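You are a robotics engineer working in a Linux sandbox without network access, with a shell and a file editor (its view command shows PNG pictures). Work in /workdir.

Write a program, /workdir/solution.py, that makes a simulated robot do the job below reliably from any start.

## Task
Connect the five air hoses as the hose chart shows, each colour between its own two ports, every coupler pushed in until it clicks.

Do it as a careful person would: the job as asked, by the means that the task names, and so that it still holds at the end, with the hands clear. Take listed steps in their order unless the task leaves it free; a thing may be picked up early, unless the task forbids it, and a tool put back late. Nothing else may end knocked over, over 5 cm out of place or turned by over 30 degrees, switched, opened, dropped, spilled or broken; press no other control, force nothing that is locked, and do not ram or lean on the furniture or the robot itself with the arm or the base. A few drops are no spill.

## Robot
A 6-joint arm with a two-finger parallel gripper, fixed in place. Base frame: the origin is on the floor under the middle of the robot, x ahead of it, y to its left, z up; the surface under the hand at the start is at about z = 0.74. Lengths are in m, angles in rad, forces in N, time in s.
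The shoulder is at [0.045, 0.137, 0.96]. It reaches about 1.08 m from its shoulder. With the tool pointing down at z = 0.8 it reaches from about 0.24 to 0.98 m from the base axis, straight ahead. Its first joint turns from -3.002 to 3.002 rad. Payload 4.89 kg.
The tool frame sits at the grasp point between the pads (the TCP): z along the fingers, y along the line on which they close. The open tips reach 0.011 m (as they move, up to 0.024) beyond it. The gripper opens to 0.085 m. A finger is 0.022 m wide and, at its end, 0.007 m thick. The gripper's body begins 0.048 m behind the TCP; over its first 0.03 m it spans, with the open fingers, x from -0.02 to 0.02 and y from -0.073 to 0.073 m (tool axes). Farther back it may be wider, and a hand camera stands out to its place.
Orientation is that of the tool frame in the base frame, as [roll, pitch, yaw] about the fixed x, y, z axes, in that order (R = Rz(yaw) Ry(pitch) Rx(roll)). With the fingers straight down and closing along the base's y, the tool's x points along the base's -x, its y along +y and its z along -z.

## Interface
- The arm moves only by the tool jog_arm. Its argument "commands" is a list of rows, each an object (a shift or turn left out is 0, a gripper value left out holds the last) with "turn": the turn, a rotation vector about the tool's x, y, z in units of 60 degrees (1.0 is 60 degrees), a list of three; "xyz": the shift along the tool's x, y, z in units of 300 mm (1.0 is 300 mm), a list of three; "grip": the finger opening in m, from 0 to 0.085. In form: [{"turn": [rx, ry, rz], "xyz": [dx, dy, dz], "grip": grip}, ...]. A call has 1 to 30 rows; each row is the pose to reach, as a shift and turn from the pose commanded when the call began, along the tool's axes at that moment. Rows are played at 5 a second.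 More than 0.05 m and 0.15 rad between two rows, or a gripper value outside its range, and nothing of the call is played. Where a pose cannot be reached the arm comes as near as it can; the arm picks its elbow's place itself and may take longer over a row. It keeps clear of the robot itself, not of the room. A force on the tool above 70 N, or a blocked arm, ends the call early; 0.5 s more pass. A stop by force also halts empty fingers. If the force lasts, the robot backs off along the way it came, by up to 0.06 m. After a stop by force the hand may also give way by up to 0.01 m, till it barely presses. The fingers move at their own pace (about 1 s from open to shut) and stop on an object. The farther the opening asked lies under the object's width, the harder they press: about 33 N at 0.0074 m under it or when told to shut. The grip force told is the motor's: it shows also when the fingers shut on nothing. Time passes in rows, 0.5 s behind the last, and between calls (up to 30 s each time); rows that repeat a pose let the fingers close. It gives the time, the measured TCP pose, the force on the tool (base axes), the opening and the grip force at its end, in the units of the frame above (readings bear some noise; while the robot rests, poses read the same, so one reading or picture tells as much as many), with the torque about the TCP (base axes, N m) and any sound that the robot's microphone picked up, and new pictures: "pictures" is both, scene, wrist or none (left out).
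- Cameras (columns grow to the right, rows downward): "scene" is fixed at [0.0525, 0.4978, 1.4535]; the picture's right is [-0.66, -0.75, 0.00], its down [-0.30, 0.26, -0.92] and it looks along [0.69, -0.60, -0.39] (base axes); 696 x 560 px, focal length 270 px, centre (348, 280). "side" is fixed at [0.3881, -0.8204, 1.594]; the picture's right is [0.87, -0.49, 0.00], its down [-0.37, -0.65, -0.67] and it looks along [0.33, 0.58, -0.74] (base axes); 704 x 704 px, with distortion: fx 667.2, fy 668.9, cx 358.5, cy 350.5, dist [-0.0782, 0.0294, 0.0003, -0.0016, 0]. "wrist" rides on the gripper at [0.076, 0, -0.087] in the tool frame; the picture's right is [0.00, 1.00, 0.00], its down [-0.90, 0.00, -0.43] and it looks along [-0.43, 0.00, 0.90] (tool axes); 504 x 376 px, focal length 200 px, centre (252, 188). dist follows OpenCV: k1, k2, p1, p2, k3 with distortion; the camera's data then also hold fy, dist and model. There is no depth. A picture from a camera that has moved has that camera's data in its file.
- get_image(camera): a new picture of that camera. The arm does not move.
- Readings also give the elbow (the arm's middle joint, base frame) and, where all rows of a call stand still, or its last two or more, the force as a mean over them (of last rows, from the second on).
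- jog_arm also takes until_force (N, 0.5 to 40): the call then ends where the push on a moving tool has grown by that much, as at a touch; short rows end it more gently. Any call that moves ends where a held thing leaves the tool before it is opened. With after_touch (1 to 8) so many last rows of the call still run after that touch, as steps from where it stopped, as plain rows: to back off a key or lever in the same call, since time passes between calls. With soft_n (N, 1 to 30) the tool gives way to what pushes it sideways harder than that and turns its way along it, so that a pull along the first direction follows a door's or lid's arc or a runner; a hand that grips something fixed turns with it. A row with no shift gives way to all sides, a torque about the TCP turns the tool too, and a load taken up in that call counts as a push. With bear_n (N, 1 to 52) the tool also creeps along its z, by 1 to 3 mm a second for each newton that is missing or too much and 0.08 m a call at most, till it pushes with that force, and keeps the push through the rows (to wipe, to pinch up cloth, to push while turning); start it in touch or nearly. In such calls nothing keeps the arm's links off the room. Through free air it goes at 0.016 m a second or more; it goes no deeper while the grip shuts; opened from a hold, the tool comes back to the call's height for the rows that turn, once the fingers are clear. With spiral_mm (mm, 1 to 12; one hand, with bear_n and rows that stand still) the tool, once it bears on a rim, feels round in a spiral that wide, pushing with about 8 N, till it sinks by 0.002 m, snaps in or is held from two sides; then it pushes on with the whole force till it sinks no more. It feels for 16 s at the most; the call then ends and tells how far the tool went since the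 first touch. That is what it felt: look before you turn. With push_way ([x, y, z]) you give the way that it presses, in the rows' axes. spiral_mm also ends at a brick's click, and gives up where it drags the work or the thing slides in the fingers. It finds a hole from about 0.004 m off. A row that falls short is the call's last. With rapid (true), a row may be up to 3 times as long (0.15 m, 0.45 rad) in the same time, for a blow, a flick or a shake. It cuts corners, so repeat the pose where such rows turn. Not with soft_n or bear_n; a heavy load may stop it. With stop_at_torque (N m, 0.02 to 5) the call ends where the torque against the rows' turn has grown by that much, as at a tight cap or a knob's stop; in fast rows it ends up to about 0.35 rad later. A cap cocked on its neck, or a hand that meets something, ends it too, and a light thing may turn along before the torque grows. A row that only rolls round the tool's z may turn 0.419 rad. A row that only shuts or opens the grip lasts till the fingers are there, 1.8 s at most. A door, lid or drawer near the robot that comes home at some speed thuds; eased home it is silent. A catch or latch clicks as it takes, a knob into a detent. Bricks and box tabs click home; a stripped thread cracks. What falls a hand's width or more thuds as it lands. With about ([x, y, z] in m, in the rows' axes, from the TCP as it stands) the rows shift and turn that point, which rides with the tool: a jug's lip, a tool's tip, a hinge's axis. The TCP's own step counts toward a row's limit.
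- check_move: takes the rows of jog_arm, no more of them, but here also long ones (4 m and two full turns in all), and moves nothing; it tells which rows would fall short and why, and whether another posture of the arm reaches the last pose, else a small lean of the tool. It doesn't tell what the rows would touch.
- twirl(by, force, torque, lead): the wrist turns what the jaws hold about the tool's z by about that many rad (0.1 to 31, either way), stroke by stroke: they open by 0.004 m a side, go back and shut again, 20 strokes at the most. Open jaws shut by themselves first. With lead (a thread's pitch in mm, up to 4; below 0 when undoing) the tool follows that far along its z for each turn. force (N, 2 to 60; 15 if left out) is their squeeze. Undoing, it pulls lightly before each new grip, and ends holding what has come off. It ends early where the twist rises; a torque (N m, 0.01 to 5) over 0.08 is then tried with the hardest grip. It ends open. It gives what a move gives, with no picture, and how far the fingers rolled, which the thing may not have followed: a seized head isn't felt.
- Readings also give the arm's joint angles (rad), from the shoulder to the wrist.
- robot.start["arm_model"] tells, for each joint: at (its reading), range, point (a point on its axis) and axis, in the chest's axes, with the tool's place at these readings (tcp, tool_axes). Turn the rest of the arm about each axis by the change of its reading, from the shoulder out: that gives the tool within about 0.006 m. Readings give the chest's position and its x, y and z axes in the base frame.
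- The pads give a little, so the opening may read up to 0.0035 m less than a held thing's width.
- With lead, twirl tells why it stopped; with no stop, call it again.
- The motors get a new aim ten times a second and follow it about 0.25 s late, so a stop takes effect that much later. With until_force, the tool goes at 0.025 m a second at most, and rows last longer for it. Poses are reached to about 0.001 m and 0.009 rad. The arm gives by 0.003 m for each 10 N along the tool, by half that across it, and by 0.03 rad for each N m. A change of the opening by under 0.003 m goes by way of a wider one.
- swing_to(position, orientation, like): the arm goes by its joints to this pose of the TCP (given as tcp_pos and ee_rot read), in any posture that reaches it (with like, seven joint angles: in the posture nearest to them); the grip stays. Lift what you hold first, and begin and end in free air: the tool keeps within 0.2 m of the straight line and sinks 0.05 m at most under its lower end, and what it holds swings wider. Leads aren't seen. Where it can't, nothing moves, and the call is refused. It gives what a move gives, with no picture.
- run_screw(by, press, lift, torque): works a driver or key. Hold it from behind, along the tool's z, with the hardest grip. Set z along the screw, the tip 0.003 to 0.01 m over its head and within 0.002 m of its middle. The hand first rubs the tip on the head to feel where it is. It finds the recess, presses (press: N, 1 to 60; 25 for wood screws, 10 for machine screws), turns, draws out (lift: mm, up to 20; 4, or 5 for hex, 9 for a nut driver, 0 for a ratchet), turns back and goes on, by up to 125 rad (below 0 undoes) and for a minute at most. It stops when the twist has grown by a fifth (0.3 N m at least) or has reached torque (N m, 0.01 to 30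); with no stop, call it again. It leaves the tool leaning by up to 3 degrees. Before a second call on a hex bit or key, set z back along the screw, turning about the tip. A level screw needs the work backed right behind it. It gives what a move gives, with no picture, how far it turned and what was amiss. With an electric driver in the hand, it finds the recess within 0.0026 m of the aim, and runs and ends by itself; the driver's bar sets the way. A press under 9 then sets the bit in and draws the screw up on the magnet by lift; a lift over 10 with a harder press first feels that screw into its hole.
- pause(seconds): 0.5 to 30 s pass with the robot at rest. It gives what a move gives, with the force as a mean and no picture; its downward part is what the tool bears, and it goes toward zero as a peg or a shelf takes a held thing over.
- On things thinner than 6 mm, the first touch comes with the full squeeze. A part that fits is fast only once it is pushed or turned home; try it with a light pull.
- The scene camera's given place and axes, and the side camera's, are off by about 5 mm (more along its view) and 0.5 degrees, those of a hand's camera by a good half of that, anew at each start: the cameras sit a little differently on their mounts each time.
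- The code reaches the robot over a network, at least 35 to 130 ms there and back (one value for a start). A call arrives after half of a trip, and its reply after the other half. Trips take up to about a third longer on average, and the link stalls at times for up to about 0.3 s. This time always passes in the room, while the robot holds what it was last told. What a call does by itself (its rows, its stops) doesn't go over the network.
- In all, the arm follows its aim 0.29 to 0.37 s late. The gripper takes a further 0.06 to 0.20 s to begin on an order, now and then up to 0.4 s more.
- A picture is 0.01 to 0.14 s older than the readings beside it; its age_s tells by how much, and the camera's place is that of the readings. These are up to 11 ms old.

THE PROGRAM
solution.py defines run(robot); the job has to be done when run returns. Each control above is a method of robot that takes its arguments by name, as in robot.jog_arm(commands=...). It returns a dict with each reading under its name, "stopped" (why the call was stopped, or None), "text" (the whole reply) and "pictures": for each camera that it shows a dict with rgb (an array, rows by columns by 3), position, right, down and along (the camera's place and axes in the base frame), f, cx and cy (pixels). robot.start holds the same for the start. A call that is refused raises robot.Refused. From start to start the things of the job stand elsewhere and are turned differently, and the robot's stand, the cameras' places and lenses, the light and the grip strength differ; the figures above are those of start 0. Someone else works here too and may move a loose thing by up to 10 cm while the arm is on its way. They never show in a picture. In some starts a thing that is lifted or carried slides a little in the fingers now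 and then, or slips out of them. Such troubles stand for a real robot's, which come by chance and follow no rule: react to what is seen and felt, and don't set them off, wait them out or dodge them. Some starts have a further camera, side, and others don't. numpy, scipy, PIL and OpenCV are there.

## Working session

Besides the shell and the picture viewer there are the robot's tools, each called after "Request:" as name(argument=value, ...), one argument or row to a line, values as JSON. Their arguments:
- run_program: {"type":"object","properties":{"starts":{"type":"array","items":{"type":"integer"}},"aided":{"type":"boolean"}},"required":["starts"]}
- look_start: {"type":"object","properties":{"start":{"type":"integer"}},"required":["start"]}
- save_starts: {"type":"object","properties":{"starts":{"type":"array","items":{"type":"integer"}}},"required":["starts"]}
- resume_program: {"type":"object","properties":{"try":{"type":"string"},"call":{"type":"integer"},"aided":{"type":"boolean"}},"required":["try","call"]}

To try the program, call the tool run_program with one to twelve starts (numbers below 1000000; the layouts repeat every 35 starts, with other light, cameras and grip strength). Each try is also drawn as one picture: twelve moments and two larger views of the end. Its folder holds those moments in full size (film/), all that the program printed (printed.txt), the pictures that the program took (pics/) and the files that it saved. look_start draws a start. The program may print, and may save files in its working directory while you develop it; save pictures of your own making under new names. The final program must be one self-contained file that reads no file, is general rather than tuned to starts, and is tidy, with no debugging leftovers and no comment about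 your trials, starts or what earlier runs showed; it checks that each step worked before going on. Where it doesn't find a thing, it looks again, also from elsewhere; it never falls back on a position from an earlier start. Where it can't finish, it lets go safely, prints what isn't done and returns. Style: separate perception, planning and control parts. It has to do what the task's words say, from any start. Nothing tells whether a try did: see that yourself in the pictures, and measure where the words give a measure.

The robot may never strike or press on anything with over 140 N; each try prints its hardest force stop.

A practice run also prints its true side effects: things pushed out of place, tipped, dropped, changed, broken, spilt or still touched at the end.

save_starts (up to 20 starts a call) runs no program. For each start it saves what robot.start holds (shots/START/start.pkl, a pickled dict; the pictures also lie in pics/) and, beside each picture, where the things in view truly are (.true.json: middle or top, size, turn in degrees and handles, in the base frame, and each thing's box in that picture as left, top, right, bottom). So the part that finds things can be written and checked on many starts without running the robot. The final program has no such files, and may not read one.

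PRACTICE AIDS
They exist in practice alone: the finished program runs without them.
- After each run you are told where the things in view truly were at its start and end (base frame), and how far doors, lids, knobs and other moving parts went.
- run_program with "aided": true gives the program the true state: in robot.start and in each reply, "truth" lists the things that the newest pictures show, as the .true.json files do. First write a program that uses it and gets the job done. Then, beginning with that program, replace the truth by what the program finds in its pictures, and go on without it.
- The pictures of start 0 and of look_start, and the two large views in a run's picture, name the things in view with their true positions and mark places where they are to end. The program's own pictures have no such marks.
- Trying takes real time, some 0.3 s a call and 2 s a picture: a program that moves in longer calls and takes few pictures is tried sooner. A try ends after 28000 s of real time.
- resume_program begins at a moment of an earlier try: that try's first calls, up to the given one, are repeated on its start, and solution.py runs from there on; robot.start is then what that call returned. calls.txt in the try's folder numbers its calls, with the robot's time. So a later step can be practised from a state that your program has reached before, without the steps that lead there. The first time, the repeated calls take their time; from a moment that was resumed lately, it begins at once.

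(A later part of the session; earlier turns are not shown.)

```bash
cd /workdir && sed -n 190,250p src/55_plan.py; cat src/25_chart.py; cat src/50_kin.py
```

```text
    def grasps(self, coupler):
        """The ways to grip a coupler so that it can be plugged, the best first."""
        hoses, rated = self.scene.hoses(coupler.colour), []
        for grasp in sorted(self._grips_over_table(coupler), key=by_cost):
            if rated and grasp.cost > min(other.cost for other in rated) + 0.15:
                break
            way_in = [moved(grasp.pose, step * grasp.way_in) for step in (0, 0.006, 0.015, 0.028, 0.045)]
            gaps = self.room(way_in, grasp.opening, hoses)
            if gaps.solid.min() < 0.0015 or gaps.wall.min() < -0.022:
                continue
            shut, tips = self.room(way_in[:3], HOLD_OPENING, hoses), finger_tips(grasp.pose, grasp.opening)
            if shut.solid.min() > 0.001:
                pinch = min(hoses.query(tips)[0].min(), shut.hose[0] if shut.hose[0] > 0 else 1)
                cost = (grasp.cost + 60 * max(0.008 - self.scene.distance(tips).min(), 0)
                        + 15 * max(0.01 - gaps.wall.min(), 0)
                        + 500 * max(0.004 - pinch, 0) + 4 * np.clip(0.008 - gaps.hose, 0, 0.04).sum())
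                rated.append(grasp._replace(cost=cost))
        return sorted(rated, key=by_cost)

    def strain(self, held):
        """A cost for how near its limits the arm has to work to plug a coupler that it holds so."""
        rig = self.scene.rig
        tips = rig.ports[self.scene.ends_out(held.colour)] - 0.03 * rig.back - SEATED_DEPTH * UP
        return 15 * max([0] + [0.01 - self.kinematics.slack(upright_pose(held, tip, -rig.back)) for tip in tips])

    def _grips_over_table(self, coupler):
        rolls = np.radians(np.r_[-180:-20:10, -20:20:4, 20:180:10])
        slants = {slant: 0.5 * abs(slant - SLANTS[0]) + self.strain(usual_hold(coupler.colour, slant)) for slant in SLANTS}
        for roll, slant, opening in product(rolls, slants, (TRAVEL_OPENING, 0.022)):
            side = turn(coupler.axis * roll) @ across(coupler.axis)
            pose, balls = grip_pose(coupler, side, slant, 0.0), hand_balls(opening)
            spare = (pose.p[2] + balls[:, :3] @ pose.R[2] - balls[:, 3]).min() - self.scene.rig.table - 0.0012
            depth = min(0.009, spare / max(side[2], 0.01))
            if depth >= 0.0035 and pose.R[2, 2] < -0.3:
                cost = (slants[slant] + 0.3 * abs(pose.R[2, 1]) + 40 * (TRAVEL_OPENING - opening)
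                        + 200 * max(0.006 - depth, 0) + 20 * (0.009 - depth))
                for way_in in (across(pose.R[:, 1]), -pose.R[:, 2]):
                    yield Grasp(cost, coupler, moved(pose, -depth * side), opening, way_in)

    # ---- Towing a lying hose ---------------------------------------------------------

    def pinches(self, colour, line, costs):
        """The ways to pinch a hose by its leading coupler or further back, the best first, with their indices.

        A coupler is pinched by its upper half, so that the fingers stay above hoses beside it.
        """
        scene, hoses, options = self.scene, self.scene.hoses(colour), []
        coupler = end_coupler(colour, line, scene.rig.table)
        places = [(index, line[index], unit(line[index - 3] - line[index + 3]), HOSE_RADIUS)
                  for index in range(12, len(line) - 12, 2)]
        if begins_with_coupler(line, scene.clouds[colour]):
            places.append((4, behind_tip(coupler, GRIP_AT), coupler.axis, BODY_RADIUS))
        for index, point, way, radius in places:
            tips = finger_tips(pinch_pose(point, way, radius), pinch_opening(radius))
            crowding = 0.009 - min(hoses.query(tips)[0].min(), hoses.query(line[index - 2:index + 3])[0].min() - 0.002)
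            if crowding < 0.005 and costs[index] < np.inf:
                cost = (costs[index] + 120 * max(crowding, 0) + 50 * max(0.012 - scene.distance(tips).min(), 0)
                        + scene.times_tried(colour, point))
                rolls = [(side * roll, risk) for roll, risk in ROLL_COSTS[radius] for side in (1, -1)[:1 + (roll > 0)]]
                options += [(cost + 0.5 * abs(pitch) + risk + 0.02 * (sign < 0), index, point, sign * way, radius, pitch, roll)
class Chart:
    """The leaning board. Its own coordinates: x from the middle, y up from the foot."""

    LEAN, HALF_WIDTH, LENGTH = np.radians(30), 0.21, 0.305
    LEGEND = 1e-3 * np.array([(-172.3, y) for y in (91.0, 72.5, 54.3, 36.0, 18.0)])
    WIRES = 1e-3 * np.array([(x, 189.0) for x in (-183, -124.2, -73.6, -25, 2, 29.2, 56.5, 83.8, 126.4, 183)])

    def __init__(self, foot, yaw):
        self.foot, self.yaw = foot, yaw
        self.right, self.back, _ = turn(UP * yaw).T
        self.slope = self.back * np.sin(self.LEAN) + UP * np.cos(self.LEAN)

    def to_base(self, places):
        return self.foot + places[..., :1] * self.right + places[..., 1:] * self.slope

    def corner(self, side):
        return self.foot + side * self.HALF_WIDTH * self.right

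    def distance(self, points):
        """About the distance to the board and its stand."""
        offset = points - self.foot
        front = offset @ np.cross(self.right, self.slope)
        gaps = np.stack([np.abs(offset @ self.right) - self.HALF_WIDTH, front, -offset @ self.back,
                         offset[..., 2] - self.LENGTH * np.cos(self.LEAN), offset @ self.back - 0.2])
        return gaps.max(axis=0)

    def first_hit(self, eye, rays):
        """How many of its lengths each ray runs before it meets the board."""
        normal = np.cross(self.right, self.slope)
        run = (self.foot - eye) @ normal / (rays @ normal + 1e-9)
        offset = eye + rays * run[..., None] - self.foot
        on_board = (np.abs(offset @ self.right) < self.HALF_WIDTH) & (offset[..., 2] > 0)
        return np.where(on_board & (run > 0) & (offset @ self.slope < self.LENGTH), run, np.inf)


def find_chart(view, table):
    """The board's place, from its legend and the ends of its lines, or None."""
    maps = [cv2.GaussianBlur(view.maps[colour], (0, 0), 1.5) for colour in COLOURS]
    lines = -np.log(cv2.GaussianBlur(view.rgb.min(axis=2).astype(np.float32), (0, 0), 0.8) + 20)
    patch = Chart.LEGEND[:, None] + np.array([(-0.013, 0), (0, 0), (0.013, 0)])
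    wires = Chart.WIRES[:, None] + np.array([(0, 0), (-0.012, 0), (0.012, 0)])

    def score(chart):
        pixels = view.project(chart.to_base(patch))
        legend = np.mean([sample(image, row).mean() for image, row in zip(maps, pixels)])
        ink = sample(lines, view.project(chart.to_base(wires)))
        return legend + 2 * np.clip(ink[:, 0] - ink[:, 1:].max(axis=1), -0.1, 0.5).mean()

    _, _, stats, middles = cv2.connectedComponentsWithStats((view.maps["blue"] > 0.5).astype(np.uint8))
    charts = []
    for middle in middles[1:][stats[1:, cv2.CC_STAT_AREA] > 15]:
        for yaw in np.radians(np.arange(-140, -40, 0.7)):
            offset = Chart(UP * 0.002, yaw).to_base(Chart.LEGEND[0])
            charts.append(Chart(view.on_level(middle, table + offset[2]) - offset + UP * 0.002, yaw))
    if not charts:
        return None
    best = max(charts, key=score)

    def nudged(x):
        return Chart(best.foot + [0.002 * x[0], 0.002 * x[1], 0], best.yaw + 0.01 * x[2])

    fit = minimize(lambda x: -score(nudged(x)), np.zeros(3), method="Nelder-Mead",
                   options={"initial_simplex": np.eye(4, 3), "maxfev": 120})
    return nudged(fit.x) if -fit.fun > 0.9 else None


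def read_chart(view, chart):
    """For each colour the two ports that its line joins, or None if that isn't clear."""
    def hue(ink):
        return ink / (np.abs(ink).mean(axis=1, keepdims=True) + 1e-6) - 1

    image = view.rgb.astype(np.float32) + 1
    span = np.stack(np.meshgrid(np.linspace(-0.01, 0.01, 21), np.linspace(-0.003, 0.003, 4)), axis=-1)
    strips = sample(image, view.project(chart.to_base(Chart.WIRES[:, None, None] + span)), 1.0).mean(axis=1)
    paper = strips[:, [0, 1, 2, -3, -2, -1]].mean(axis=1)
    lines = hue((1 - strips[:, 5:-5] / paper[:, None]).sum(axis=1))
    legend = hue(1 - sample(image, view.project(chart.to_base(Chart.LEGEND))) / np.median(paper, axis=0))
    likeness = unit(lines) @ unit(legend).T
    black = np.argsort(np.linalg.norm(lines, axis=1))[:2]
    likeness[:, COLOURS.index("black")] = -1
    likeness[black, COLOURS.index("black")] = 2
    wiring = {colour: tuple(np.flatnonzero(likeness.argmax(axis=1) == i).tolist())
              for i, colour in enumerate(COLOURS)}
    clear = likeness.max(axis=1).min() > 0.8 and all(len(ports) == 2 for ports in wiring.values())
    return wiring if clear else None


# ======================================================================================
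# Planning
# ======================================================================================

STAND = np.array([(0.133, 0.2, 0.8), (0.133, 0.0, 0.88)])  # upper front corners of the robot's base and column


class Kinematics:
    """The arm's posture (elbow up, wrist outward) for a pose of the tool."""

    def __init__(self, start):
        model = start["arm_model"]
        points, axes = np.array(model["point"]), np.array(model["axis"])

        def in_plane(v):
            return np.linalg.norm(v - axes[1] * (v @ axes[1]))

        self.shoulder = np.array(start["chest position"]) + points[0]
        self.upper_arm, self.forearm = in_plane(points[3] - points[1]), in_plane(points[4] - points[3])
        self.offset = (points[5] - points[0]) @ axes[1]
        self.wrist = abs((points[6] - points[5]) @ axes[5])
        self.hand = (np.array(model["tcp"]) - points[5]) @ axes[6]
        self.fold_limit, self.spin_limit = model["range"][4][1] - 0.05, model["range"][6][1] - 0.08

    def angles(self, pose):
        """The arm's heading and the hand's pitch, side lean and spin."""
        x, y, _ = pose.p - self.hand * pose.R[:, 2] - self.shoulder
        heading = np.arctan2(y, x) - np.arcsin(min(1.0, self.offset / np.hypot(x, y)))
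        m = turn(-UP * heading) @ pose.R @ FINGERS_DOWN
        return np.array([heading, np.arctan2(m[0, 2], m[2, 2]), -np.arcsin(np.clip(m[1, 2], -1, 1)),
                         np.arctan2(m[1, 0], m[1, 1])])

    def posture(self, pose):
        """The elbow, the forearm's end, the wrist's bend and its centre; and about how far the nearest limit is."""
        heading, pitch, lean, spin = self.angles(pose)
        ahead, left, _ = turn(UP * heading).T
        centre = pose.p - self.hand * pose.R[:, 2]
        bend = centre + self.wrist * unit(np.cross(left, pose.R[:, 2]))
        end = bend - self.offset * left
        span = np.linalg.norm(end - self.shoulder)
        way = (end - self.shoulder) / span
        along = (span ** 2 + self.upper_arm ** 2 - self.forearm ** 2) / (2 * span)
        elbow = self.shoulder + way * along + np.cross(way, left) * np.sqrt(max(self.upper_arm ** 2 - along ** 2, 0))
        fold = np.pi + np.arctan2((elbow - end) @ ahead, (elbow - end)[2]) - pitch
        spare_turn = min(self.spin_limit - abs(spin), self.fold_limit - fold, lean + 0.97, 1.1 - lean, 1.0 - pitch)
        off_stand = np.linalg.norm(np.maximum(np.abs(end) - STAND, 0), axis=1).min() - 0.097
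        off_shoulder = min(span - 0.165, centre[0] - self.shoulder[0] - 0.19)
        stretch = self.upper_arm + self.forearm - 0.012 - span
        return (elbow, end, bend, centre), min(0.2 * spare_turn, off_stand, off_shoulder, stretch)

    def slack(self, pose):
        return self.posture(pose)[1]

    def reaches(self, pose):
        return self.slack(pose) > 0

    def along(self, waypoints, step=0.02):
        return [pose for first, last in zip(waypoints, waypoints[1:]) for pose in self.between(first, last, step)]

    def between(self, start, goal, step=0.04, turn_step=0.13):
        """Poses from start (left out) to goal that turn the wrist within its limits."""
        first, last = self.angles(start), self.angles(goal)
        count = max(1, int(np.ceil(np.linalg.norm(goal.p - start.p) / step)))
        while True:
            shares = np.linspace(0, 1, count + 1)[:, None]
            angles = first + (last - first) * shares
            turns = Rotation.from_euler("Z", angles[:, :1]) * Rotation.from_euler("YXZ", angles[:, 1:])
            largest = (turns[:-1].inv() * turns[1:]).magnitude().max()
            if largest <= turn_step:
                break
            count = max(count + 1, int(count * largest / turn_step))
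        places = start.p + (goal.p - start.p) * shares
        return [Pose(p, R @ FINGERS_DOWN) for p, R in zip(places[1:], turns.as_matrix()[1:])]


def aim_camera(camera_in_tool, eye, target, heading=0.0, lift=0.3):
    """The tool pose that puts the camera at eye, with the target above the fingers in the picture."""
    level = turn(UP * heading) @ FINGERS_DOWN @ camera_in_tool.R
    sight, wanted = level @ np.array([0, -np.sin(lift), np.cos(lift)]), unit(target - eye)
    swing = unit(np.cross(sight, wanted)) * np.arccos(np.clip(sight @ wanted, -1, 1))
    R = turn(swing) @ level @ camera_in_tool.R.T
    return Pose(eye - R @ camera_in_tool.p, R)
```

```bash
cd /workdir && cat dev_log.py dev_e11.py dev_run.py; cat t30.py t32.py mo.py cr.py; ls runs | tail -20
```

```text
import pickle as _pk
class Spy:
    def __init__(s, robot):
        s.robot=robot; s.start=robot.start; s.Refused=robot.Refused; s.log=[]; s.last={k:v for k,v in robot.start.items() if k!='pictures'}; s.tag=''; s.n=0
    def __getattr__(s, name):
        def call(**kw):
            r=getattr(s.robot,name)(**kw); s.n+=1
            if 'tcp_pos' in r: s.last={k:v for k,v in r.items() if k!='pictures'}
            if r.get('pictures'):
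                e=dict(s.last); e.update(pictures=r['pictures'],truth=r.get('truth'),tag=s.tag,call=s.n); s.log.append(e)
            return r
        return call
    def save(s):
        for e in s.log:
            for p in e['pictures'].values():
                if 'rgb' in p and p['rgb'].ndim==3: p['png']=cv2.imencode('.png',p['rgb'])[1]; p.pop('rgb')
        _pk.dump({'start':{k:v for k,v in s.start.items() if k!='pictures'},'log':s.log},open('log.pkl','wb'))
def patch():
    def stop(self,*a): _log('X free, done'); raise KeyboardInterrupt
    Job.begin_hose=stop
    Planner.fetch=stop
    _trace(Job,'push',False,False,before=lambda n,*a:(_tag(n),_log('PUSH',_f(a[0]))),after=_side)
    fh=Job.free_hose
    def free_hose(self,colour,line):
        J=Jam(self.planner,colour,line); n=np.argmax(J.x<-0.06)
        _log('X line',colour,(np.c_[J.x,J.y][:n:4]*1e3).round().astype(int).tolist(),'corner',((J.corner-self.scene.chart_at_first.corner(self.scene.caught[colour]))@np.array([J.out,J.back]).T*1e3).round())
        return fh(self,colour,line)
    Job.free_hose=free_hose

np.set_printoptions(suppress=True)
import time as _t, traceback as _tb, sys as _sys
def _f(x):
    if isinstance(x,Coupler): return f'C({x.colour} {_f(_R(x.tip)*1e3,)} {np.round(_D(x.axis),2)} {x.score:.2f})'
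    if isinstance(x,Grasp): return f'G({x.cost:.2f} w{x.opening} z{np.round(_D(x.pose.R[:,2]),2)} yz{x.pose.R[2,1]:.2f})'
    if isinstance(x,Lay): return f'L({x.cost:.2f} p{x.port} {_f(_R(x.spot)*1e3)})'
    if isinstance(x,Tow): return f'T({x.colour} {x.cost:.2f} r{x.radius} {_f(_R(x.point)*1e3)} z{x.pose.R[2,2]:.2f} to {_f(x.path[-1])})'
    if isinstance(x,Pose): return f'P({_f(_R(x.p)*1e3)})'
    if isinstance(x,View): return 'V'
    if isinstance(x,np.ndarray): return str(np.round(x,1 if np.abs(x).max(initial=0)>3 else 4)+0) if x.size<7 else f'arr{x.shape}'
    if isinstance(x,(list,tuple)): return '['+' '.join(map(_f,x[:4]))+(f' ..{len(x)}' if len(x)>4 else '')+']'
    if isinstance(x,float): return f'{x:.4f}'
    return str(x)[:90]
_J={}; _MAXSB=6; _MAXT=2000
def _R(p): return _J['job'].scene.rig.to_rig(p) if _J['job'].scene and np.linalg.norm(p)>0.2 else p
def _D(p): return p@_J['job'].scene.rig.axes if _J['job'].scene else p
def _log(*a): print(_J['spy'].n,f"{_J['spy'].last.get('t',0):.0f}",*a,file=_J['F'],flush=True)
def _trace(owner,name,args=True,result=True,before=None,after=None):
    g=owner[name] if isinstance(owner,dict) else getattr(owner,name)
    def w(*a,**k):
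        b=a if isinstance(owner,dict) else a[1:]
        if before: before(name,*b)
        t=_t.process_time()
        try: r=g(*a,**k)
        finally:
            if after: after(name,*b)
        dt=_t.process_time()-t
        if args or result: _log(name,_f(b) if args else '','->',_f(r) if result else '',f'{dt:.0f}s' if dt>2 else '')
        return r
    if isinstance(owner,dict): owner[name]=w
    else: setattr(owner,name,w)
def _tc(T,col):
    H=[t for t in T if t['name']==col+' hose']; out=[]
    for t in T:
        if t['name']==col+' coupler' and H:
            c=np.array(t['centre']); e=min(H[0]['corners'],key=lambda e:np.linalg.norm(c-e)); a=unit(c-e); out.append(Coupler(col,c+a*0.0195,a,1))
    return out
def _tag(name,*a): _J['spy'].tag=name
def _side(name,*a):
    s=_J['spy']; s.tag=name
    if 'side' in s.start['pictures']: s.get_image(camera='side')
def _state(name,*a):
    A=_J['job'].arm; _log('   ',name,_f(a),_f(A.pose),'F',np.round(_D(A.force),1),'open',A.opening,'clicks',A.clicks,str(A.stopped or '')[:60])
_run=run
def run(robot):
    spy=_J['spy']=Spy(robot); _J['F']=open('log.txt','w'); t0=_t.time()
    init=Job.__init__
    def new(self,r): _J['job']=self; init(self,r)
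    Job.__init__=new
    G=globals()
    for n in ('survey','check_chart','pick','check_seats'): _trace(Job,n,False,False,_tag)
    _trace(Job,'inspect',before=_tag); _trace(Job,'free_couplers',False); _trace(Job,'check_hold',False,False,before=_tag)
    _trace(Job,'tow',False,False,before=lambda n,*a:(_tag(n),_log('TOW',_f(a))),after=_side)
    _trace(Job,'lay_down',False,False,before=lambda n,*a:_log('LAY',_f(a)),after=_side)
    _trace(Job,'plug',False,False,before=lambda n,*a:_log('PLUG',_J['job'].held.colour,a[0],_f(_J['job'].held)),after=_side)
    _trace(Job,'grip_in_port'); _trace(Arm,'is_held_down',False)
    for n in ('fit_held','match','hose_offset'): _trace(G,n,False)
    _trace(G,'seat_lift')
    sv=Job.survey
    def survey(self):
        v,L=sv(self); sc=self.scene; m=lambda c:c.foot+0.0968*c.back; _log('chart',_f((m(sc.chart)-m(sc.chart_at_first))*1e3),round(np.degrees(sc.chart.yaw-sc.chart_at_first.yaw)),sc.caught); _log('lines',len(v),*[(c[:3],len(l)*5,*(_R(l[[0,-1]])[:,:2]*1e3).round().astype(int).tolist()) for c,l in L.items()]); return v,L
    Job.survey=survey
    for n in ('shift','set_grip','feel_in'): _trace(Arm,n,False,False,after=_state)
    _trace(Job,'carry',False,False,after=lambda n,*a:(_state(n),len(a)>2 and _side(n)))
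    gr=Planner.grasps
    def grasps(self,c):
        r=gr(self,c); _log('grasps',_f(c),_f(r[:1])); return r
    Planner.grasps=grasps
    ro=Planner.route
    def route(self,*a,**k):
        r=ro(self,*a,**k)
        if r is None or len(a)>3: _log('route',_f(a[:2]),_f(r))
        return r
    Planner.route=route
    fo=Arm.follow
    def follow(self,*a,**k):
        r=fo(self,*a,**k)
        if 'bear_n' in k or (self.stopped and k.get('until_force',12)==12): _log('FOLLOW','SPIRAL' if 'bear_n' in k else k,' | '.join(l for l in spy.last['text'].split('\n') if not l.startswith(('t:','tcp','ee_','joint','elbow','chest','wrist_t','grasp')))[:330])
        return r
    Arm.follow=follow
    rec=Job.recover; _J['sb']=0
    def recover(self):
        _log('SETBACK',_sys.exc_info()[1]); _side('setback'); rec(self); _J['sb']+=1
        if _J['sb']>=_MAXSB or spy.last['t']>_MAXT: raise KeyboardInterrupt
    Job.recover=recover
    if 'patch' in G: G['patch']()
    try: _run(spy)
    except KeyboardInterrupt: print('ABORT')
    except Exception: _log(_tb.format_exc()); print('CRASH')
    finally:
        _side('end'); _log('real',_t.time()-t0); sc=_J['job'].scene
        if sc: _pk.dump((sc.rig.origin,sc.rig.yaw,_J['job'].arm.mount.shift,_J['job'].arm.mount.twist),open('cal.pkl','wb')); _pk.dump((sc.chart.foot,sc.chart.yaw),open('chart.pkl','wb'))
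        spy.save()
from dl import *
O=pickle.load(open('lines2.pkl','rb')); np.set_printoptions(suppress=True)
W=dict(blue=(2,3),red=(1,4),yellow=(0,6),green=(5,8),black=(7,9))
def mk(e):
    sc=Scene(e['rig'],e['chart'],W); sc.clouds={c:np.r_[e["cov"][c],e["lines"][c]] for c in COLOURS}
    return sc,Planner(Kinematics(e['start']),Pose(np.array([.076,0,-.087]),np.array([[0,1,0],[-.9,0,-.43],[-.43,0,.9]]).T),sc)
def f(T,L):
    if T is None: return 'NONE'
    i=np.linalg.norm(L-T.point,axis=1).argmin(); return f's{min(i,len(L)-i)*5}'
if __name__=='__main__':
  for k,e in O.items():
    rig=e['rig']; sc,P=mk(e); L={c:min(l,l[::-1],key=lambda w:rig.to_rig(w[0])[0]) for c,l in e['lines'].items()}
    g=lambda c:' '.join('%.1f'%min([x.cost for x in P.grasps(end_coupler(c,l,rig.table))]+[9]) for l in (L[c],L[c][::-1]))
    o=[k,round(rig.origin[0],2),*[c[0]+'%d,%d'%tuple(rig.to_rig(L[c][0])[:2]*1e3) for c in ('black','red','yellow')],'| B',g('black'),f(P.fetch('black',L['black']),L['black'])]
    sc.seated={7,9,5,8,2,3}
    o+=['| R',g('red'),f(P.fetch('red',L['red']),L['red']),'| Y',f(P.fetch('yellow',L['yellow']),L['yellow'])]
    sc.seated|={1,4}
    o+=[g('yellow'),f(P.fetch('yellow',L['yellow']),L['yellow'])]
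    print(*o,flush=True)
from t30 import *
for k in (5,10,15):
    e=O[k]; rig=e['rig']; sc,P=mk(e); col='red' if k==10 else 'black'; L=e['lines'][col]; ch=sc.chart; sc.note_line(col,L,e['cov'][col])
    side=sc.caught[col]; out=ch.right*side; c=ch.foot+.21*out; A=np.array([out,ch.back,UP])
    F=lambda p:(A@(p-c)*1e3).round().astype(int).tolist()
    D=lambda T:T and (float(round(T.cost,2)),T.radius,F(T.point),(A@T.pose.R[:,2]).round(2),len(T.path),F(T.path[-1].p),(A@T.path[-1].R[:,2]).round(2))
    S=lambda p:p and ([F(q.p+finger_reach(.002)*q.R[:,2]) for q in p[1:3]],(A@p[0].R[:,2]).round(2),(A@p[0].R[:,0]).round(2))
    t=time.time(); J=Jam(P,col,L); print(k,D(J.tow()),S(J.rake()),round(time.time()-t))
    for sl,dd in ((.28,1),(0.1,1),(-.3,1)):
        d=(0.003*out-0.03*ch.back)*(k==10)*dd; sc.chart=Chart(ch.foot+d,ch.yaw)
        L3=max(L,L[::-1],key=lambda w:w[0]@out).copy(); xy=(L3-c)@A.T; f=np.argmax(xy[:,1]<0); L3[:f]=L3[f]+np.arange(f,0,-1)[:,None]*.005*unit(out+sl*ch.back)
        sc.clouds[col]=L3+d; J=Jam(P,col,L3+d); print('   lever',sl,D(J.tow()))
    for ang in (-0.15,0.15,0.3):
        n=Chart(ch.foot,ch.yaw+side*ang); n=Chart(n.foot+ch.corner(side*np.sign(ang))-n.corner(side*np.sign(ang)),n.yaw); sc.chart=n; t=time.time(); print('  push',ang,S(P.chart_push(set())),round(time.time()-t))
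# mo.py RUN call[,call..] : true top-down sketch + mosaic of the survey ending at these calls
from dl import *
import glob
ims=[]
for a in sys.argv[1:]:
    r,calls=a.split(':'); r=glob.glob(f'runs/*{r}')[-1] if '_' in r else sorted(glob.glob(f'runs/*_start{r}'))[-1]
    D=pickle.load(open(r+'/log.pkl','rb')); o,y,sh,tw=pickle.load(open(r+'/cal.pkl','rb')); rig=Rig(o,y); chart=Chart(*pickle.load(open(r+'/chart.pkl','rb')))
    m=Mount(); m.shift,m.twist=sh,tw
    def V(e):
        p=dict(e['pictures']['wrist']); p['rgb']=cv2.imdecode(p['png'],1); return View(p,Pose(np.array(e['tcp_pos']),Rotation.from_euler('xyz',e['ee_rot']).as_matrix()),e['opening'],m)
    W=[e for e in D['log'] if 'wrist' in e['pictures']]; m.white=table_colour(V(W[0]))
    for c in calls.split(','):
        E=[e for e in W if e['tag']=='survey' and e['call']<=int(c)][-6:]; vs=[V(e) for e in E]
        u,v=np.meshgrid(np.arange(-0.40,0.8,0.002),np.arange(0.42,-0.28,-0.002)); g=rig.to_base(np.stack([u,v,0*u+0.0025],-1)); S=[]
        for w in vs:
            w.mask(rig,chart); px=w.project(g); S.append(np.where(sample(w.plain,px)[...,None]>0.9,sample(w.rgb.astype(np.float32),px),np.nan))
        import warnings; warnings.simplefilter('ignore')
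        im=np.nan_to_num(np.nanmedian(S,axis=0)/m.white*190).clip(0,255).astype(np.uint8)
        P=lambda p:(int((p[0]+0.4)/0.002),int((0.42-p[1])/0.002))
        cv2.line(im,*[P(rig.to_rig(chart.foot+s*0.21*chart.right)) for s in(-1,1)],(255,0,255),1)
        cv2.putText(im,f"{r.split('start')[1]} {E[-1]['call']}",(5,20),0,.6,(255,0,255),2); ims.append(im)
save('v/a.png',mont(ims,2))
# cr.py cols RUN:cam:call[,call..] ... -> v/a.png   (nearest picture of that camera at or after the call)
from dl import *
ims=[]; C={}
for a in sys.argv[2:]:
    r,cam,calls=a.split(':'); import glob; r=glob.glob(f'runs/*{r}')[-1] if '_' in r else sorted(glob.glob(f'runs/*_start{r}'))[-1]
    if r not in C: C={r:pickle.load(open(r+'/log.pkl','rb'))}
    for c in calls.split(','):
        e=next((e for e in C[r]['log'] if cam in e['pictures'] and e['call']>=int(c)),None)
        if e is None: continue
        im=cv2.imdecode(e['pictures'][cam]['png'],1)
        if cam=='side': im=np.ascontiguousarray(im[170:546,120:624])
        cv2.putText(im,f"{r.split('start')[1]} {e['call']} {e['tag']}",(5,20),0,.6,(255,0,255),2); ims.append(im)
save('v/a.png',mont(ims,int(sys.argv[1])))
022_start279
023_start145
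023_start150
023_start155
024_start145
024_start150
024_start155
025_start145
025_start155
026_start145
026_start150
026_start155
027_start145
027_start150
027_start155
028_start145
028_start155
028_start180
028_start185
028_start190
```

```bash
cd /workdir && for s in 145 155 180 185 190; do echo == $s; grep -E " X |TOW|PUSH| chart |SETBACK|FOLLOW" runs/028_start$s/log.txt | cut -c1-210 | awk '{print}' | head -48; done
```

```text
== 145
39 55 chart [0. 0. 0.] 0 {'black': np.float64(1.0)}
39 55 X line black [[105, 103], [88, 94], [71, 83], [53, 75], [36, 65], [18, 57], [0, 48], [-15, 36], [-27, 20], [-40, 5], [-54, -9]] corner [0. 0.]
39 55 TOW [T(black 0.93 r0.0075 [494.2 267.4   7.5] z-0.84 to P([490.4 142.8  39.3]))]
72 112 chart [-4.6 -3.8  0. ] 0 {'black': np.float64(1.0)}
72 112 X line black [[124, 26], [104, 29], [85, 26], [65, 28], [45, 28], [26, 30], [6, 27], [-11, 21], [-28, 9], [-44, -3]] corner [ 4. -4.]
72 112 TOW [T(black 0.12 r0.0075 [496.2 191.6   7.5] z-0.99 to P([449.5  92.5  38.8]))]
104 166 chart [-22.1 -17.7   0. ] -2 {'black': np.float64(1.0)}
104 166 X line black [[90, 104], [77, 89], [60, 78], [44, 67], [29, 54], [11, 45], [-4, 32], [-18, 18], [-33, 5], [-47, -9]] corner [ 19. -25.]
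104 166 TOW [T(black 0.19 r0.0075 [495.6 234.4   7.5] z-0.87 to P([459.7  70.9  35.7]))]
137 224 chart [-40.6 -28.4   0. ] -5 {'black': np.float64(1.0)}
137 224 X line black [[102, -40], [86, -29], [68, -21], [50, -12], [32, -3], [14, 6], [-4, 8], [-23, 1], [-41, -7], [-55, -21]] corner [ 33. -48.]
137 224 TOW [T(black 1.11 r0.0025 [419.5 135.7   2.5] z-1.00 to P([454.4 137.7  30.8]))]
168 278 chart [-82.5 -20.1   0. ] 7 {'black': np.float64(1.0)}
168 278 X line black [[130, 12], [111, 12], [93, 20], [74, 23], [54, 24], [34, 24], [14, 22], [-3, 12], [-20, 1], [-36, -10], [-52, -23]] corner [ 44. -55.]
168 278 TOW [T(black 1.34 r0.0025 [445.6 158.    2.5] z-1.00 to P([475.9 145.6  30.8]))]
177 296 FOLLOW {'until_force': 12} wrist_force: [0.0, -1.3, 0.5] | opening: 0.004 | stopped in row 10: the force on the tool changed by as much as was asked; the commanded pose now lies on the row's line, as fa
202 334 chart [-144.3  -12.8    0. ] 23 {'black': np.float64(1.0)}
202 334 PUSH [P([57.5 48.4 80.7]) P([57.5 48.4 50.7]) P([ 62.  154.7  50.7]) P([57.5 48.4 80.7])]
227 381 chart [-98.1 -27.4   0. ] 12 {'black': np.float64(1.0)}
227 381 X line black [[-2, 83], [-3, 63], [-2, 43], [0, 23], [-4, 4], [-15, -10], [-32, -22], [-49, -32]] corner [ 57. -55.]
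227 381 SETBACK a hose is caught under the chart
249 416 chart [-98.  -27.7   0. ] 12 {'black': np.float64(1.0)}
249 416 X line black [[-1, 99], [-4, 79], [-4, 59], [-3, 39], [0, 20], [-5, 0], [-19, -13], [-36, -24], [-53, -34]] corner [ 57. -54.]
249 416 SETBACK a hose is caught under the chart
271 448 chart [-96.2 -27.6   0. ] 13 {'black': np.float64(1.0)}
271 448 X line black [[-3, 61], [-3, 41], [-1, 21], [-4, 1], [-15, -13], [-32, -24], [-49, -34]] corner [ 57. -51.]
271 448 SETBACK a hose is caught under the chart
293 484 chart [-96.5 -27.5   0. ] 12 {'black': np.float64(1.0)}
293 484 PUSH [P([ 49.7 127.   80.7]) P([ 49.7 127.   50.7]) P([ 72.8 274.8  50.7]) P([ 49.7 127.   80.7])]
318 532 chart [-31.2 -66.7   0. ] -4 {'black': np.float64(1.0)}
318 532 PUSH [P([399.4 135.7  81.4]) P([399.4 135.7  51.4]) P([415.1 185.5  51.4]) P([399.4 135.7  81.4])]
343 573 chart [-18.6 -68.8   0. ] -2 {}
343 573 X free, done
== 155
39 55 chart [0. 0. 0.] 0 {'black': np.float64(-1.0)}
39 55 X line black [[108, 72], [92, 62], [74, 56], [56, 47], [37, 40], [18, 34], [2, 25], [-12, 12], [-27, -1], [-44, -12]] corner [0. 0.]
39 55 TOW [T(black -0.46 r0.0075 [161.9 217.6   7.5] z-1.00 to P([166.9 138.4  35.6]))]
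72 110 chart [-3.2  6.   0. ] 0 {'black': np.float64(-1.0)}
72 110 X line black [[113, -5], [93, 0], [74, 4], [55, 8], [35, 13], [16, 17], [-4, 18], [-20, 6], [-36, -6], [-53, -16]] corner [7. 0.]
72 110 TOW [T(black 1.16 r0.0025 [233.2 186.6   2.5] z-0.97 to P([204.2 179.6  30.7]))]
81 128 FOLLOW {'until_force': 12} wrist_force: [0.5, -0.4, -0.7] | opening: 0.004 | stopped in row 11: the force on the tool changed by as much as was asked; the commanded pose now lies on the row's line, as fa
106 166 chart [-97.1 -13.4   0. ] -28 {'black': np.float64(-1.0)}
106 166 PUSH [P([601.   69.   81.8]) P([601.   69.   51.8]) P([606.8 165.7  51.8]) P([601.   69.   81.8])]
131 206 chart [-58.1  -8.3   0. ] -18 {'black': np.float64(-1.0)}
131 206 X line black [[103, 93], [88, 81], [73, 69], [55, 60], [38, 50], [21, 40], [7, 25], [0, 7], [-7, -12], [-19, -28], [-36, -37], [-55, -44]] corner [30.  4.]
131 206 TOW [T(black 0.00 r0.0075 [153.9 273.1   7.5] z-0.97 to P([125.3 124.   37.2]))]
164 262 chart [-63.    1.7   0. ] -18 {'black': np.float64(-1.0)}
164 262 X line black [[128, -1], [108, 1], [90, 7], [70, 10], [50, 9], [30, 11], [10, 10], [-6, 0], [-16, -17], [-32, -30], [-50, -37]] corner [38. -4.]
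164 262 TOW [T(black 1.21 r0.0025 [200.7 190.1   2.5] z-1.00 to P([175.9 195.9  30.8]))]
197 313 chart [-77.6   2.    0. ] -24 {'black': np.float64(-1.0)}
197 313 X line black [[150, -27], [131, -22], [112, -18], [93, -14], [74, -7], [56, 2], [38, 11], [19, 14], [5, 4], [-11, -7], [-30, -11], [-49, -17]] corner [48. -0.]
197 313 TOW [T(black 1.53 r0.0025 [185.9 204.2   2.5] z-1.00 to P([169.6 211.1  30.8]))]
206 330 FOLLOW {'until_force': 12} wrist_force: [0.0, -0.5, 0.2] | opening: 0.0036 | stopped in row 10: the force on the tool changed by as much as was asked; the commanded pose now lies on the row's line, as f
231 364 chart [-83.  -1.   0.] -23 {'black': np.float64(-1.0)}
231 364 X line black [[170, 26], [151, 21], [132, 22], [112, 22], [92, 24], [72, 26], [53, 31], [34, 27], [20, 12], [4, 1], [-15, -5], [-34, -11], [-53, -17]] corner [42. -8.]
231 364 TOW [T(black 2.73 r0.0025 [187.5 214.7   2.5] z-1.00 to P([173.3 200.9  30.8]))]
264 417 chart [-82.5  -1.1   0. ] -23 {'black': np.float64(-1.0)}
264 417 X line black [[192, 10], [173, 6], [154, 8], [134, 9], [114, 11], [95, 16], [75, 21], [56, 20], [39, 10], [20, 2], [1, -1], [-19, -6], [-38, -9], [-57, -13]] corner [42. -7.]
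264 417 TOW [T(black 3.32 r0.0025 [197.4 188.4   2.5] z-0.97 to P([173.3 201.7  30.8]))]
296 471 chart [-77.4  -1.7   0. ] -24 {'black': np.float64(-1.0)}
296 471 X line black [[224, -40], [205, -34], [188, -26], [170, -18], [152, -9], [134, 1], [116, 9], [97, 16], [79, 10], [59, 5], [39, 5], [19, 2], [0, -2], [-20, -5], [-39, -5], [-59, -4]] corner [45.  2.]
296 471 TOW [T(black 5.17 r0.0025 [196.9 197.7   2.5] z-1.00 to P([172.9 213.3  30.8]))]
328 523 chart [-69.7  -5.5   0. ] -26 {'black': np.float64(-1.0)}
328 523 X line black [[250, -61], [234, -50], [216, -44], [200, -33], [183, -22], [166, -12], [148, -2], [131, 7], [112, 2], [92, -1], [72, 0], [52, -2], [32, -4], [12, -5], [-8, -5], [-27, -4], [-47, -6]] corn
328 523 PUSH [P([202.5 217.2  58.4]) P([202.5 217.2  28.4]) P([182.4 164.5  28.4])]
353 564 chart [-70.7  -5.3   0. ] -26 {}
353 564 PUSH [P([544.7 106.3  81.3]) P([544.7 106.3  51.3]) P([553.  253.2  51.3]) P([544.7 106.3  81.3])]
378 609 chart [16.1  5.1  0. ] -10 {}
378 609 X free, done
== 180
39 54 chart [0. 0. 0.] 0 {'black': np.float64(1.0)}
39 54 X line black [[104, 115], [88, 103], [71, 94], [53, 86], [36, 76], [19, 66], [0, 59], [-15, 46], [-27, 30], [-40, 15], [-52, -1]] corner [0. 0.]
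39 54 TOW [T(black 0.45 r0.0075 [494.5 266.7   7.5] z-0.87 to P([490.6 135.9  37.2]))]
72 109 chart [ -9.4 -12.2   0. ] 0 {'black': np.float64(1.0)}
72 109 X line black [[120, 26], [101, 24], [81, 30], [62, 31], [42, 32], [22, 35], [3, 31], [-14, 20], [-31, 9], [-48, -1]] corner [14. -6.]
72 109 TOW [T(black -0.18 r0.0075 [497.2 178.3   7.5] z-1.00 to P([453.5  85.8  37.3]))]
105 159 chart [-23.7 -21.2   0. ] -2 {'black': np.float64(1.0)}
105 159 X line black [[91, -49], [78, -34], [63, -22], [47, -10], [32, 3], [15, 14], [-3, 17], [-22, 9], [-40, 1], [-58, -7]] corner [ 24. -24.]
105 159 TOW [T(black 1.27 r0.0025 [425.4 153.2   2.5] z-1.00 to P([451.6 157.5  30.8]))]
137 208 chart [-86.7  -5.9   0. ] 16 {'black': np.float64(1.0)}
137 208 X line black [[125, 43], [106, 40], [87, 41], [67, 38], [48, 34], [29, 27], [10, 21], [-8, 12], [-25, 2], [-43, -6], [-59, -18]] corner [ 41. -32.]
137 208 TOW [T(black 1.85 r0.0025 [458.  189.1   2.5] z-1.00 to P([475.3 173.8  30.8]))]
170 262 chart [-101.3  -11.9    0. ] 21 {'black': np.float64(1.0)}
170 262 X line black [[138, 1], [120, 9], [101, 11], [82, 14], [62, 15], [42, 19], [22, 19], [3, 17], [-13, 5], [-30, -6], [-46, -18]] corner [ 52. -33.]
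170 262 TOW [T(black 2.26 r0.0025 [453.7 183.    2.5] z-1.00 to P([487.2 181.6  30.8]))]
203 315 chart [-139.2  -19.6    0. ] 32 {'black': np.float64(1.0)}
203 315 PUSH [P([131.3  44.1  81.8]) P([131.3  44.1  51.8]) P([123.9 145.1  51.8]) P([131.3  44.1  81.8])]
228 363 chart [-87.3 -26.2   0. ] 20 {'black': np.float64(1.0)}
228 363 X line black [[154, 8], [134, 10], [115, 13], [95, 16], [75, 18], [56, 22], [36, 22], [17, 18], [1, 7], [-12, -9], [-27, -22], [-43, -33]] corner [ 66. -22.]
228 363 TOW [T(black 1.89 r0.0025 [481.  197.5   2.5] z-0.97 to P([500.7 192.7  30.8]))]
261 418 chart [-86.9 -26.6   0. ] 21 {'black': np.float64(1.0)}
261 418 X line black [[171, 9], [152, 8], [132, 9], [112, 8], [92, 9], [73, 13], [53, 15], [33, 14], [14, 10], [-1, -3], [-18, -14], [-35, -23], [-52, -34]] corner [ 67. -21.]
261 418 PUSH [P([471.7 204.4  57.7]) P([471.7 204.4  27.7]) P([487.7 132.3  27.7])]
286 460 chart [-87.  -26.8   0. ] 21 {}
286 460 PUSH [P([ 63.5 111.5  80.6]) P([ 63.5 111.5  50.6]) P([ 73.6 273.7  50.6]) P([ 63.5 111.5  80.6])]
311 507 chart [-13.1 -49.9   0. ] 3 {}
311 507 X free, done
== 185
39 54 chart [0. 0. 0.] 0 {'red': np.float64(1.0)}
39 54 X line red [[69, 72], [53, 60], [39, 47], [23, 34], [9, 21], [-6, 7], [-20, -6], [-37, -16], [-54, -26]] corner [0. 0.]
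39 54 PUSH [P([454.4 250.5  58.3]) P([454.4 250.5  28.3]) P([459.2 152.4  28.3])]
64 99 chart [-20.5  -8.6   0. ] -5 {'red': np.float64(1.0)}
64 99 X line red [[74, 19], [54, 20], [35, 19], [15, 17], [-1, 8], [-11, -9], [-24, -23], [-42, -33], [-59, -42]] corner [  4. -37.]
64 99 PUSH [P([454.8 195.7  57.4]) P([454.8 195.7  27.4]) P([454.  116.5  27.4])]
89 140 chart [-43.5 -14.7   0. ] -10 {'red': np.float64(1.0)}
89 140 X line red [[71, 2], [52, 6], [34, 11], [14, 13], [0, 3], [-8, -15], [-18, -31], [-35, -41], [-51, -53]] corner [ 10. -79.]
89 140 SETBACK a hose is caught under the chart
111 174 chart [-45. -14.   0.] -11 {'red': np.float64(1.0)}
111 174 X line red [[71, 8], [52, 13], [32, 15], [13, 14], [1, -1], [-10, -18], [-23, -32], [-40, -42], [-57, -53]] corner [ 10. -82.]
111 174 SETBACK a hose is caught under the chart
133 205 chart [-43.2 -13.9   0. ] -10 {'red': np.float64(1.0)}
133 205 X line red [[71, 2], [51, 6], [33, 11], [13, 12], [0, -1], [-9, -19], [-21, -34], [-39, -43], [-55, -55]] corner [ 10. -78.]
133 205 SETBACK a hose is caught under the chart
155 238 chart [-43.7 -14.    0. ] -11 {'red': np.float64(1.0)}
155 238 PUSH [P([376.5 102.2  81.2]) P([376.5 102.2  51.2]) P([393.4 202.   51.2]) P([376.5 102.2  81.2])]
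180 280 chart [ -2.8 -10.3   0. ] -1 {'red': np.float64(1.0)}
180 280 X free, done
== 190
39 53 chart [0. 0. 0.] 0 {'black': np.float64(-1.0)}
39 53 X line black [[108, 73], [93, 60], [75, 56], [56, 48], [38, 41], [19, 35], [0, 29], [-14, 15], [-28, 0], [-44, -12]] corner [0. 0.]
39 53 TOW [T(black -0.47 r0.0075 [161.7 219.3   7.5] z-1.00 to P([165.6 139.1  35.6]))]
71 107 chart [-3.3  4.3  0. ] 0 {'black': np.float64(-1.0)}
71 107 X line black [[110, -10], [91, -3], [73, 4], [54, 9], [34, 14], [15, 18], [-4, 19], [-20, 9], [-35, -4], [-53, -14]] corner [ 5. -2.]
71 107 TOW [T(black 1.29 r0.0025 [235.9 187.5   2.5] z-0.88 to P([206.7 178.6  30.7]))]
80 126 FOLLOW {'until_force': 12} wrist_force: [-0.8, -0.6, 0.3] | opening: 0.0045 | stopped in row 12: the force on the tool changed by as much as was asked; the commanded pose now lies on the row's line, as f
105 160 chart [-97.3 -19.2   0. ] -28 {'black': np.float64(-1.0)}
105 160 PUSH [P([607.9  69.6  81.8]) P([607.9  69.6  51.8]) P([613.  166.5  51.8]) P([607.9  69.6  81.8])]
130 201 chart [-56.  -12.1   0. ] -18 {'black': np.float64(-1.0)}
130 201 X line black [[127, 35], [109, 30], [90, 30], [70, 26], [50, 24], [31, 22], [11, 19], [-3, 7], [-15, -9], [-28, -24], [-47, -31]] corner [25.  5.]
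130 201 TOW [T(black 1.35 r0.0025 [214.5 210.9   2.5] z-0.97 to P([189.3 205.2  30.8]))]
163 255 chart [-119.   -11.7    0. ] -39 {'black': np.float64(-1.0)}
163 255 PUSH [P([520.6  42.6  81.8]) P([520.6  42.6  51.8]) P([541.7 142.8  51.8]) P([520.6  42.6  81.8])]
188 297 chart [-63.7 -14.1   0. ] -29 {}
188 297 PUSH [P([544.6 105.3  77.8]) P([544.6 105.3  47.8]) P([562.4 252.8  47.8]) P([544.6 105.3  77.8])]
213 346 chart [22.2 -8.4  0. ] -14 {}
213 346 X free, done
```

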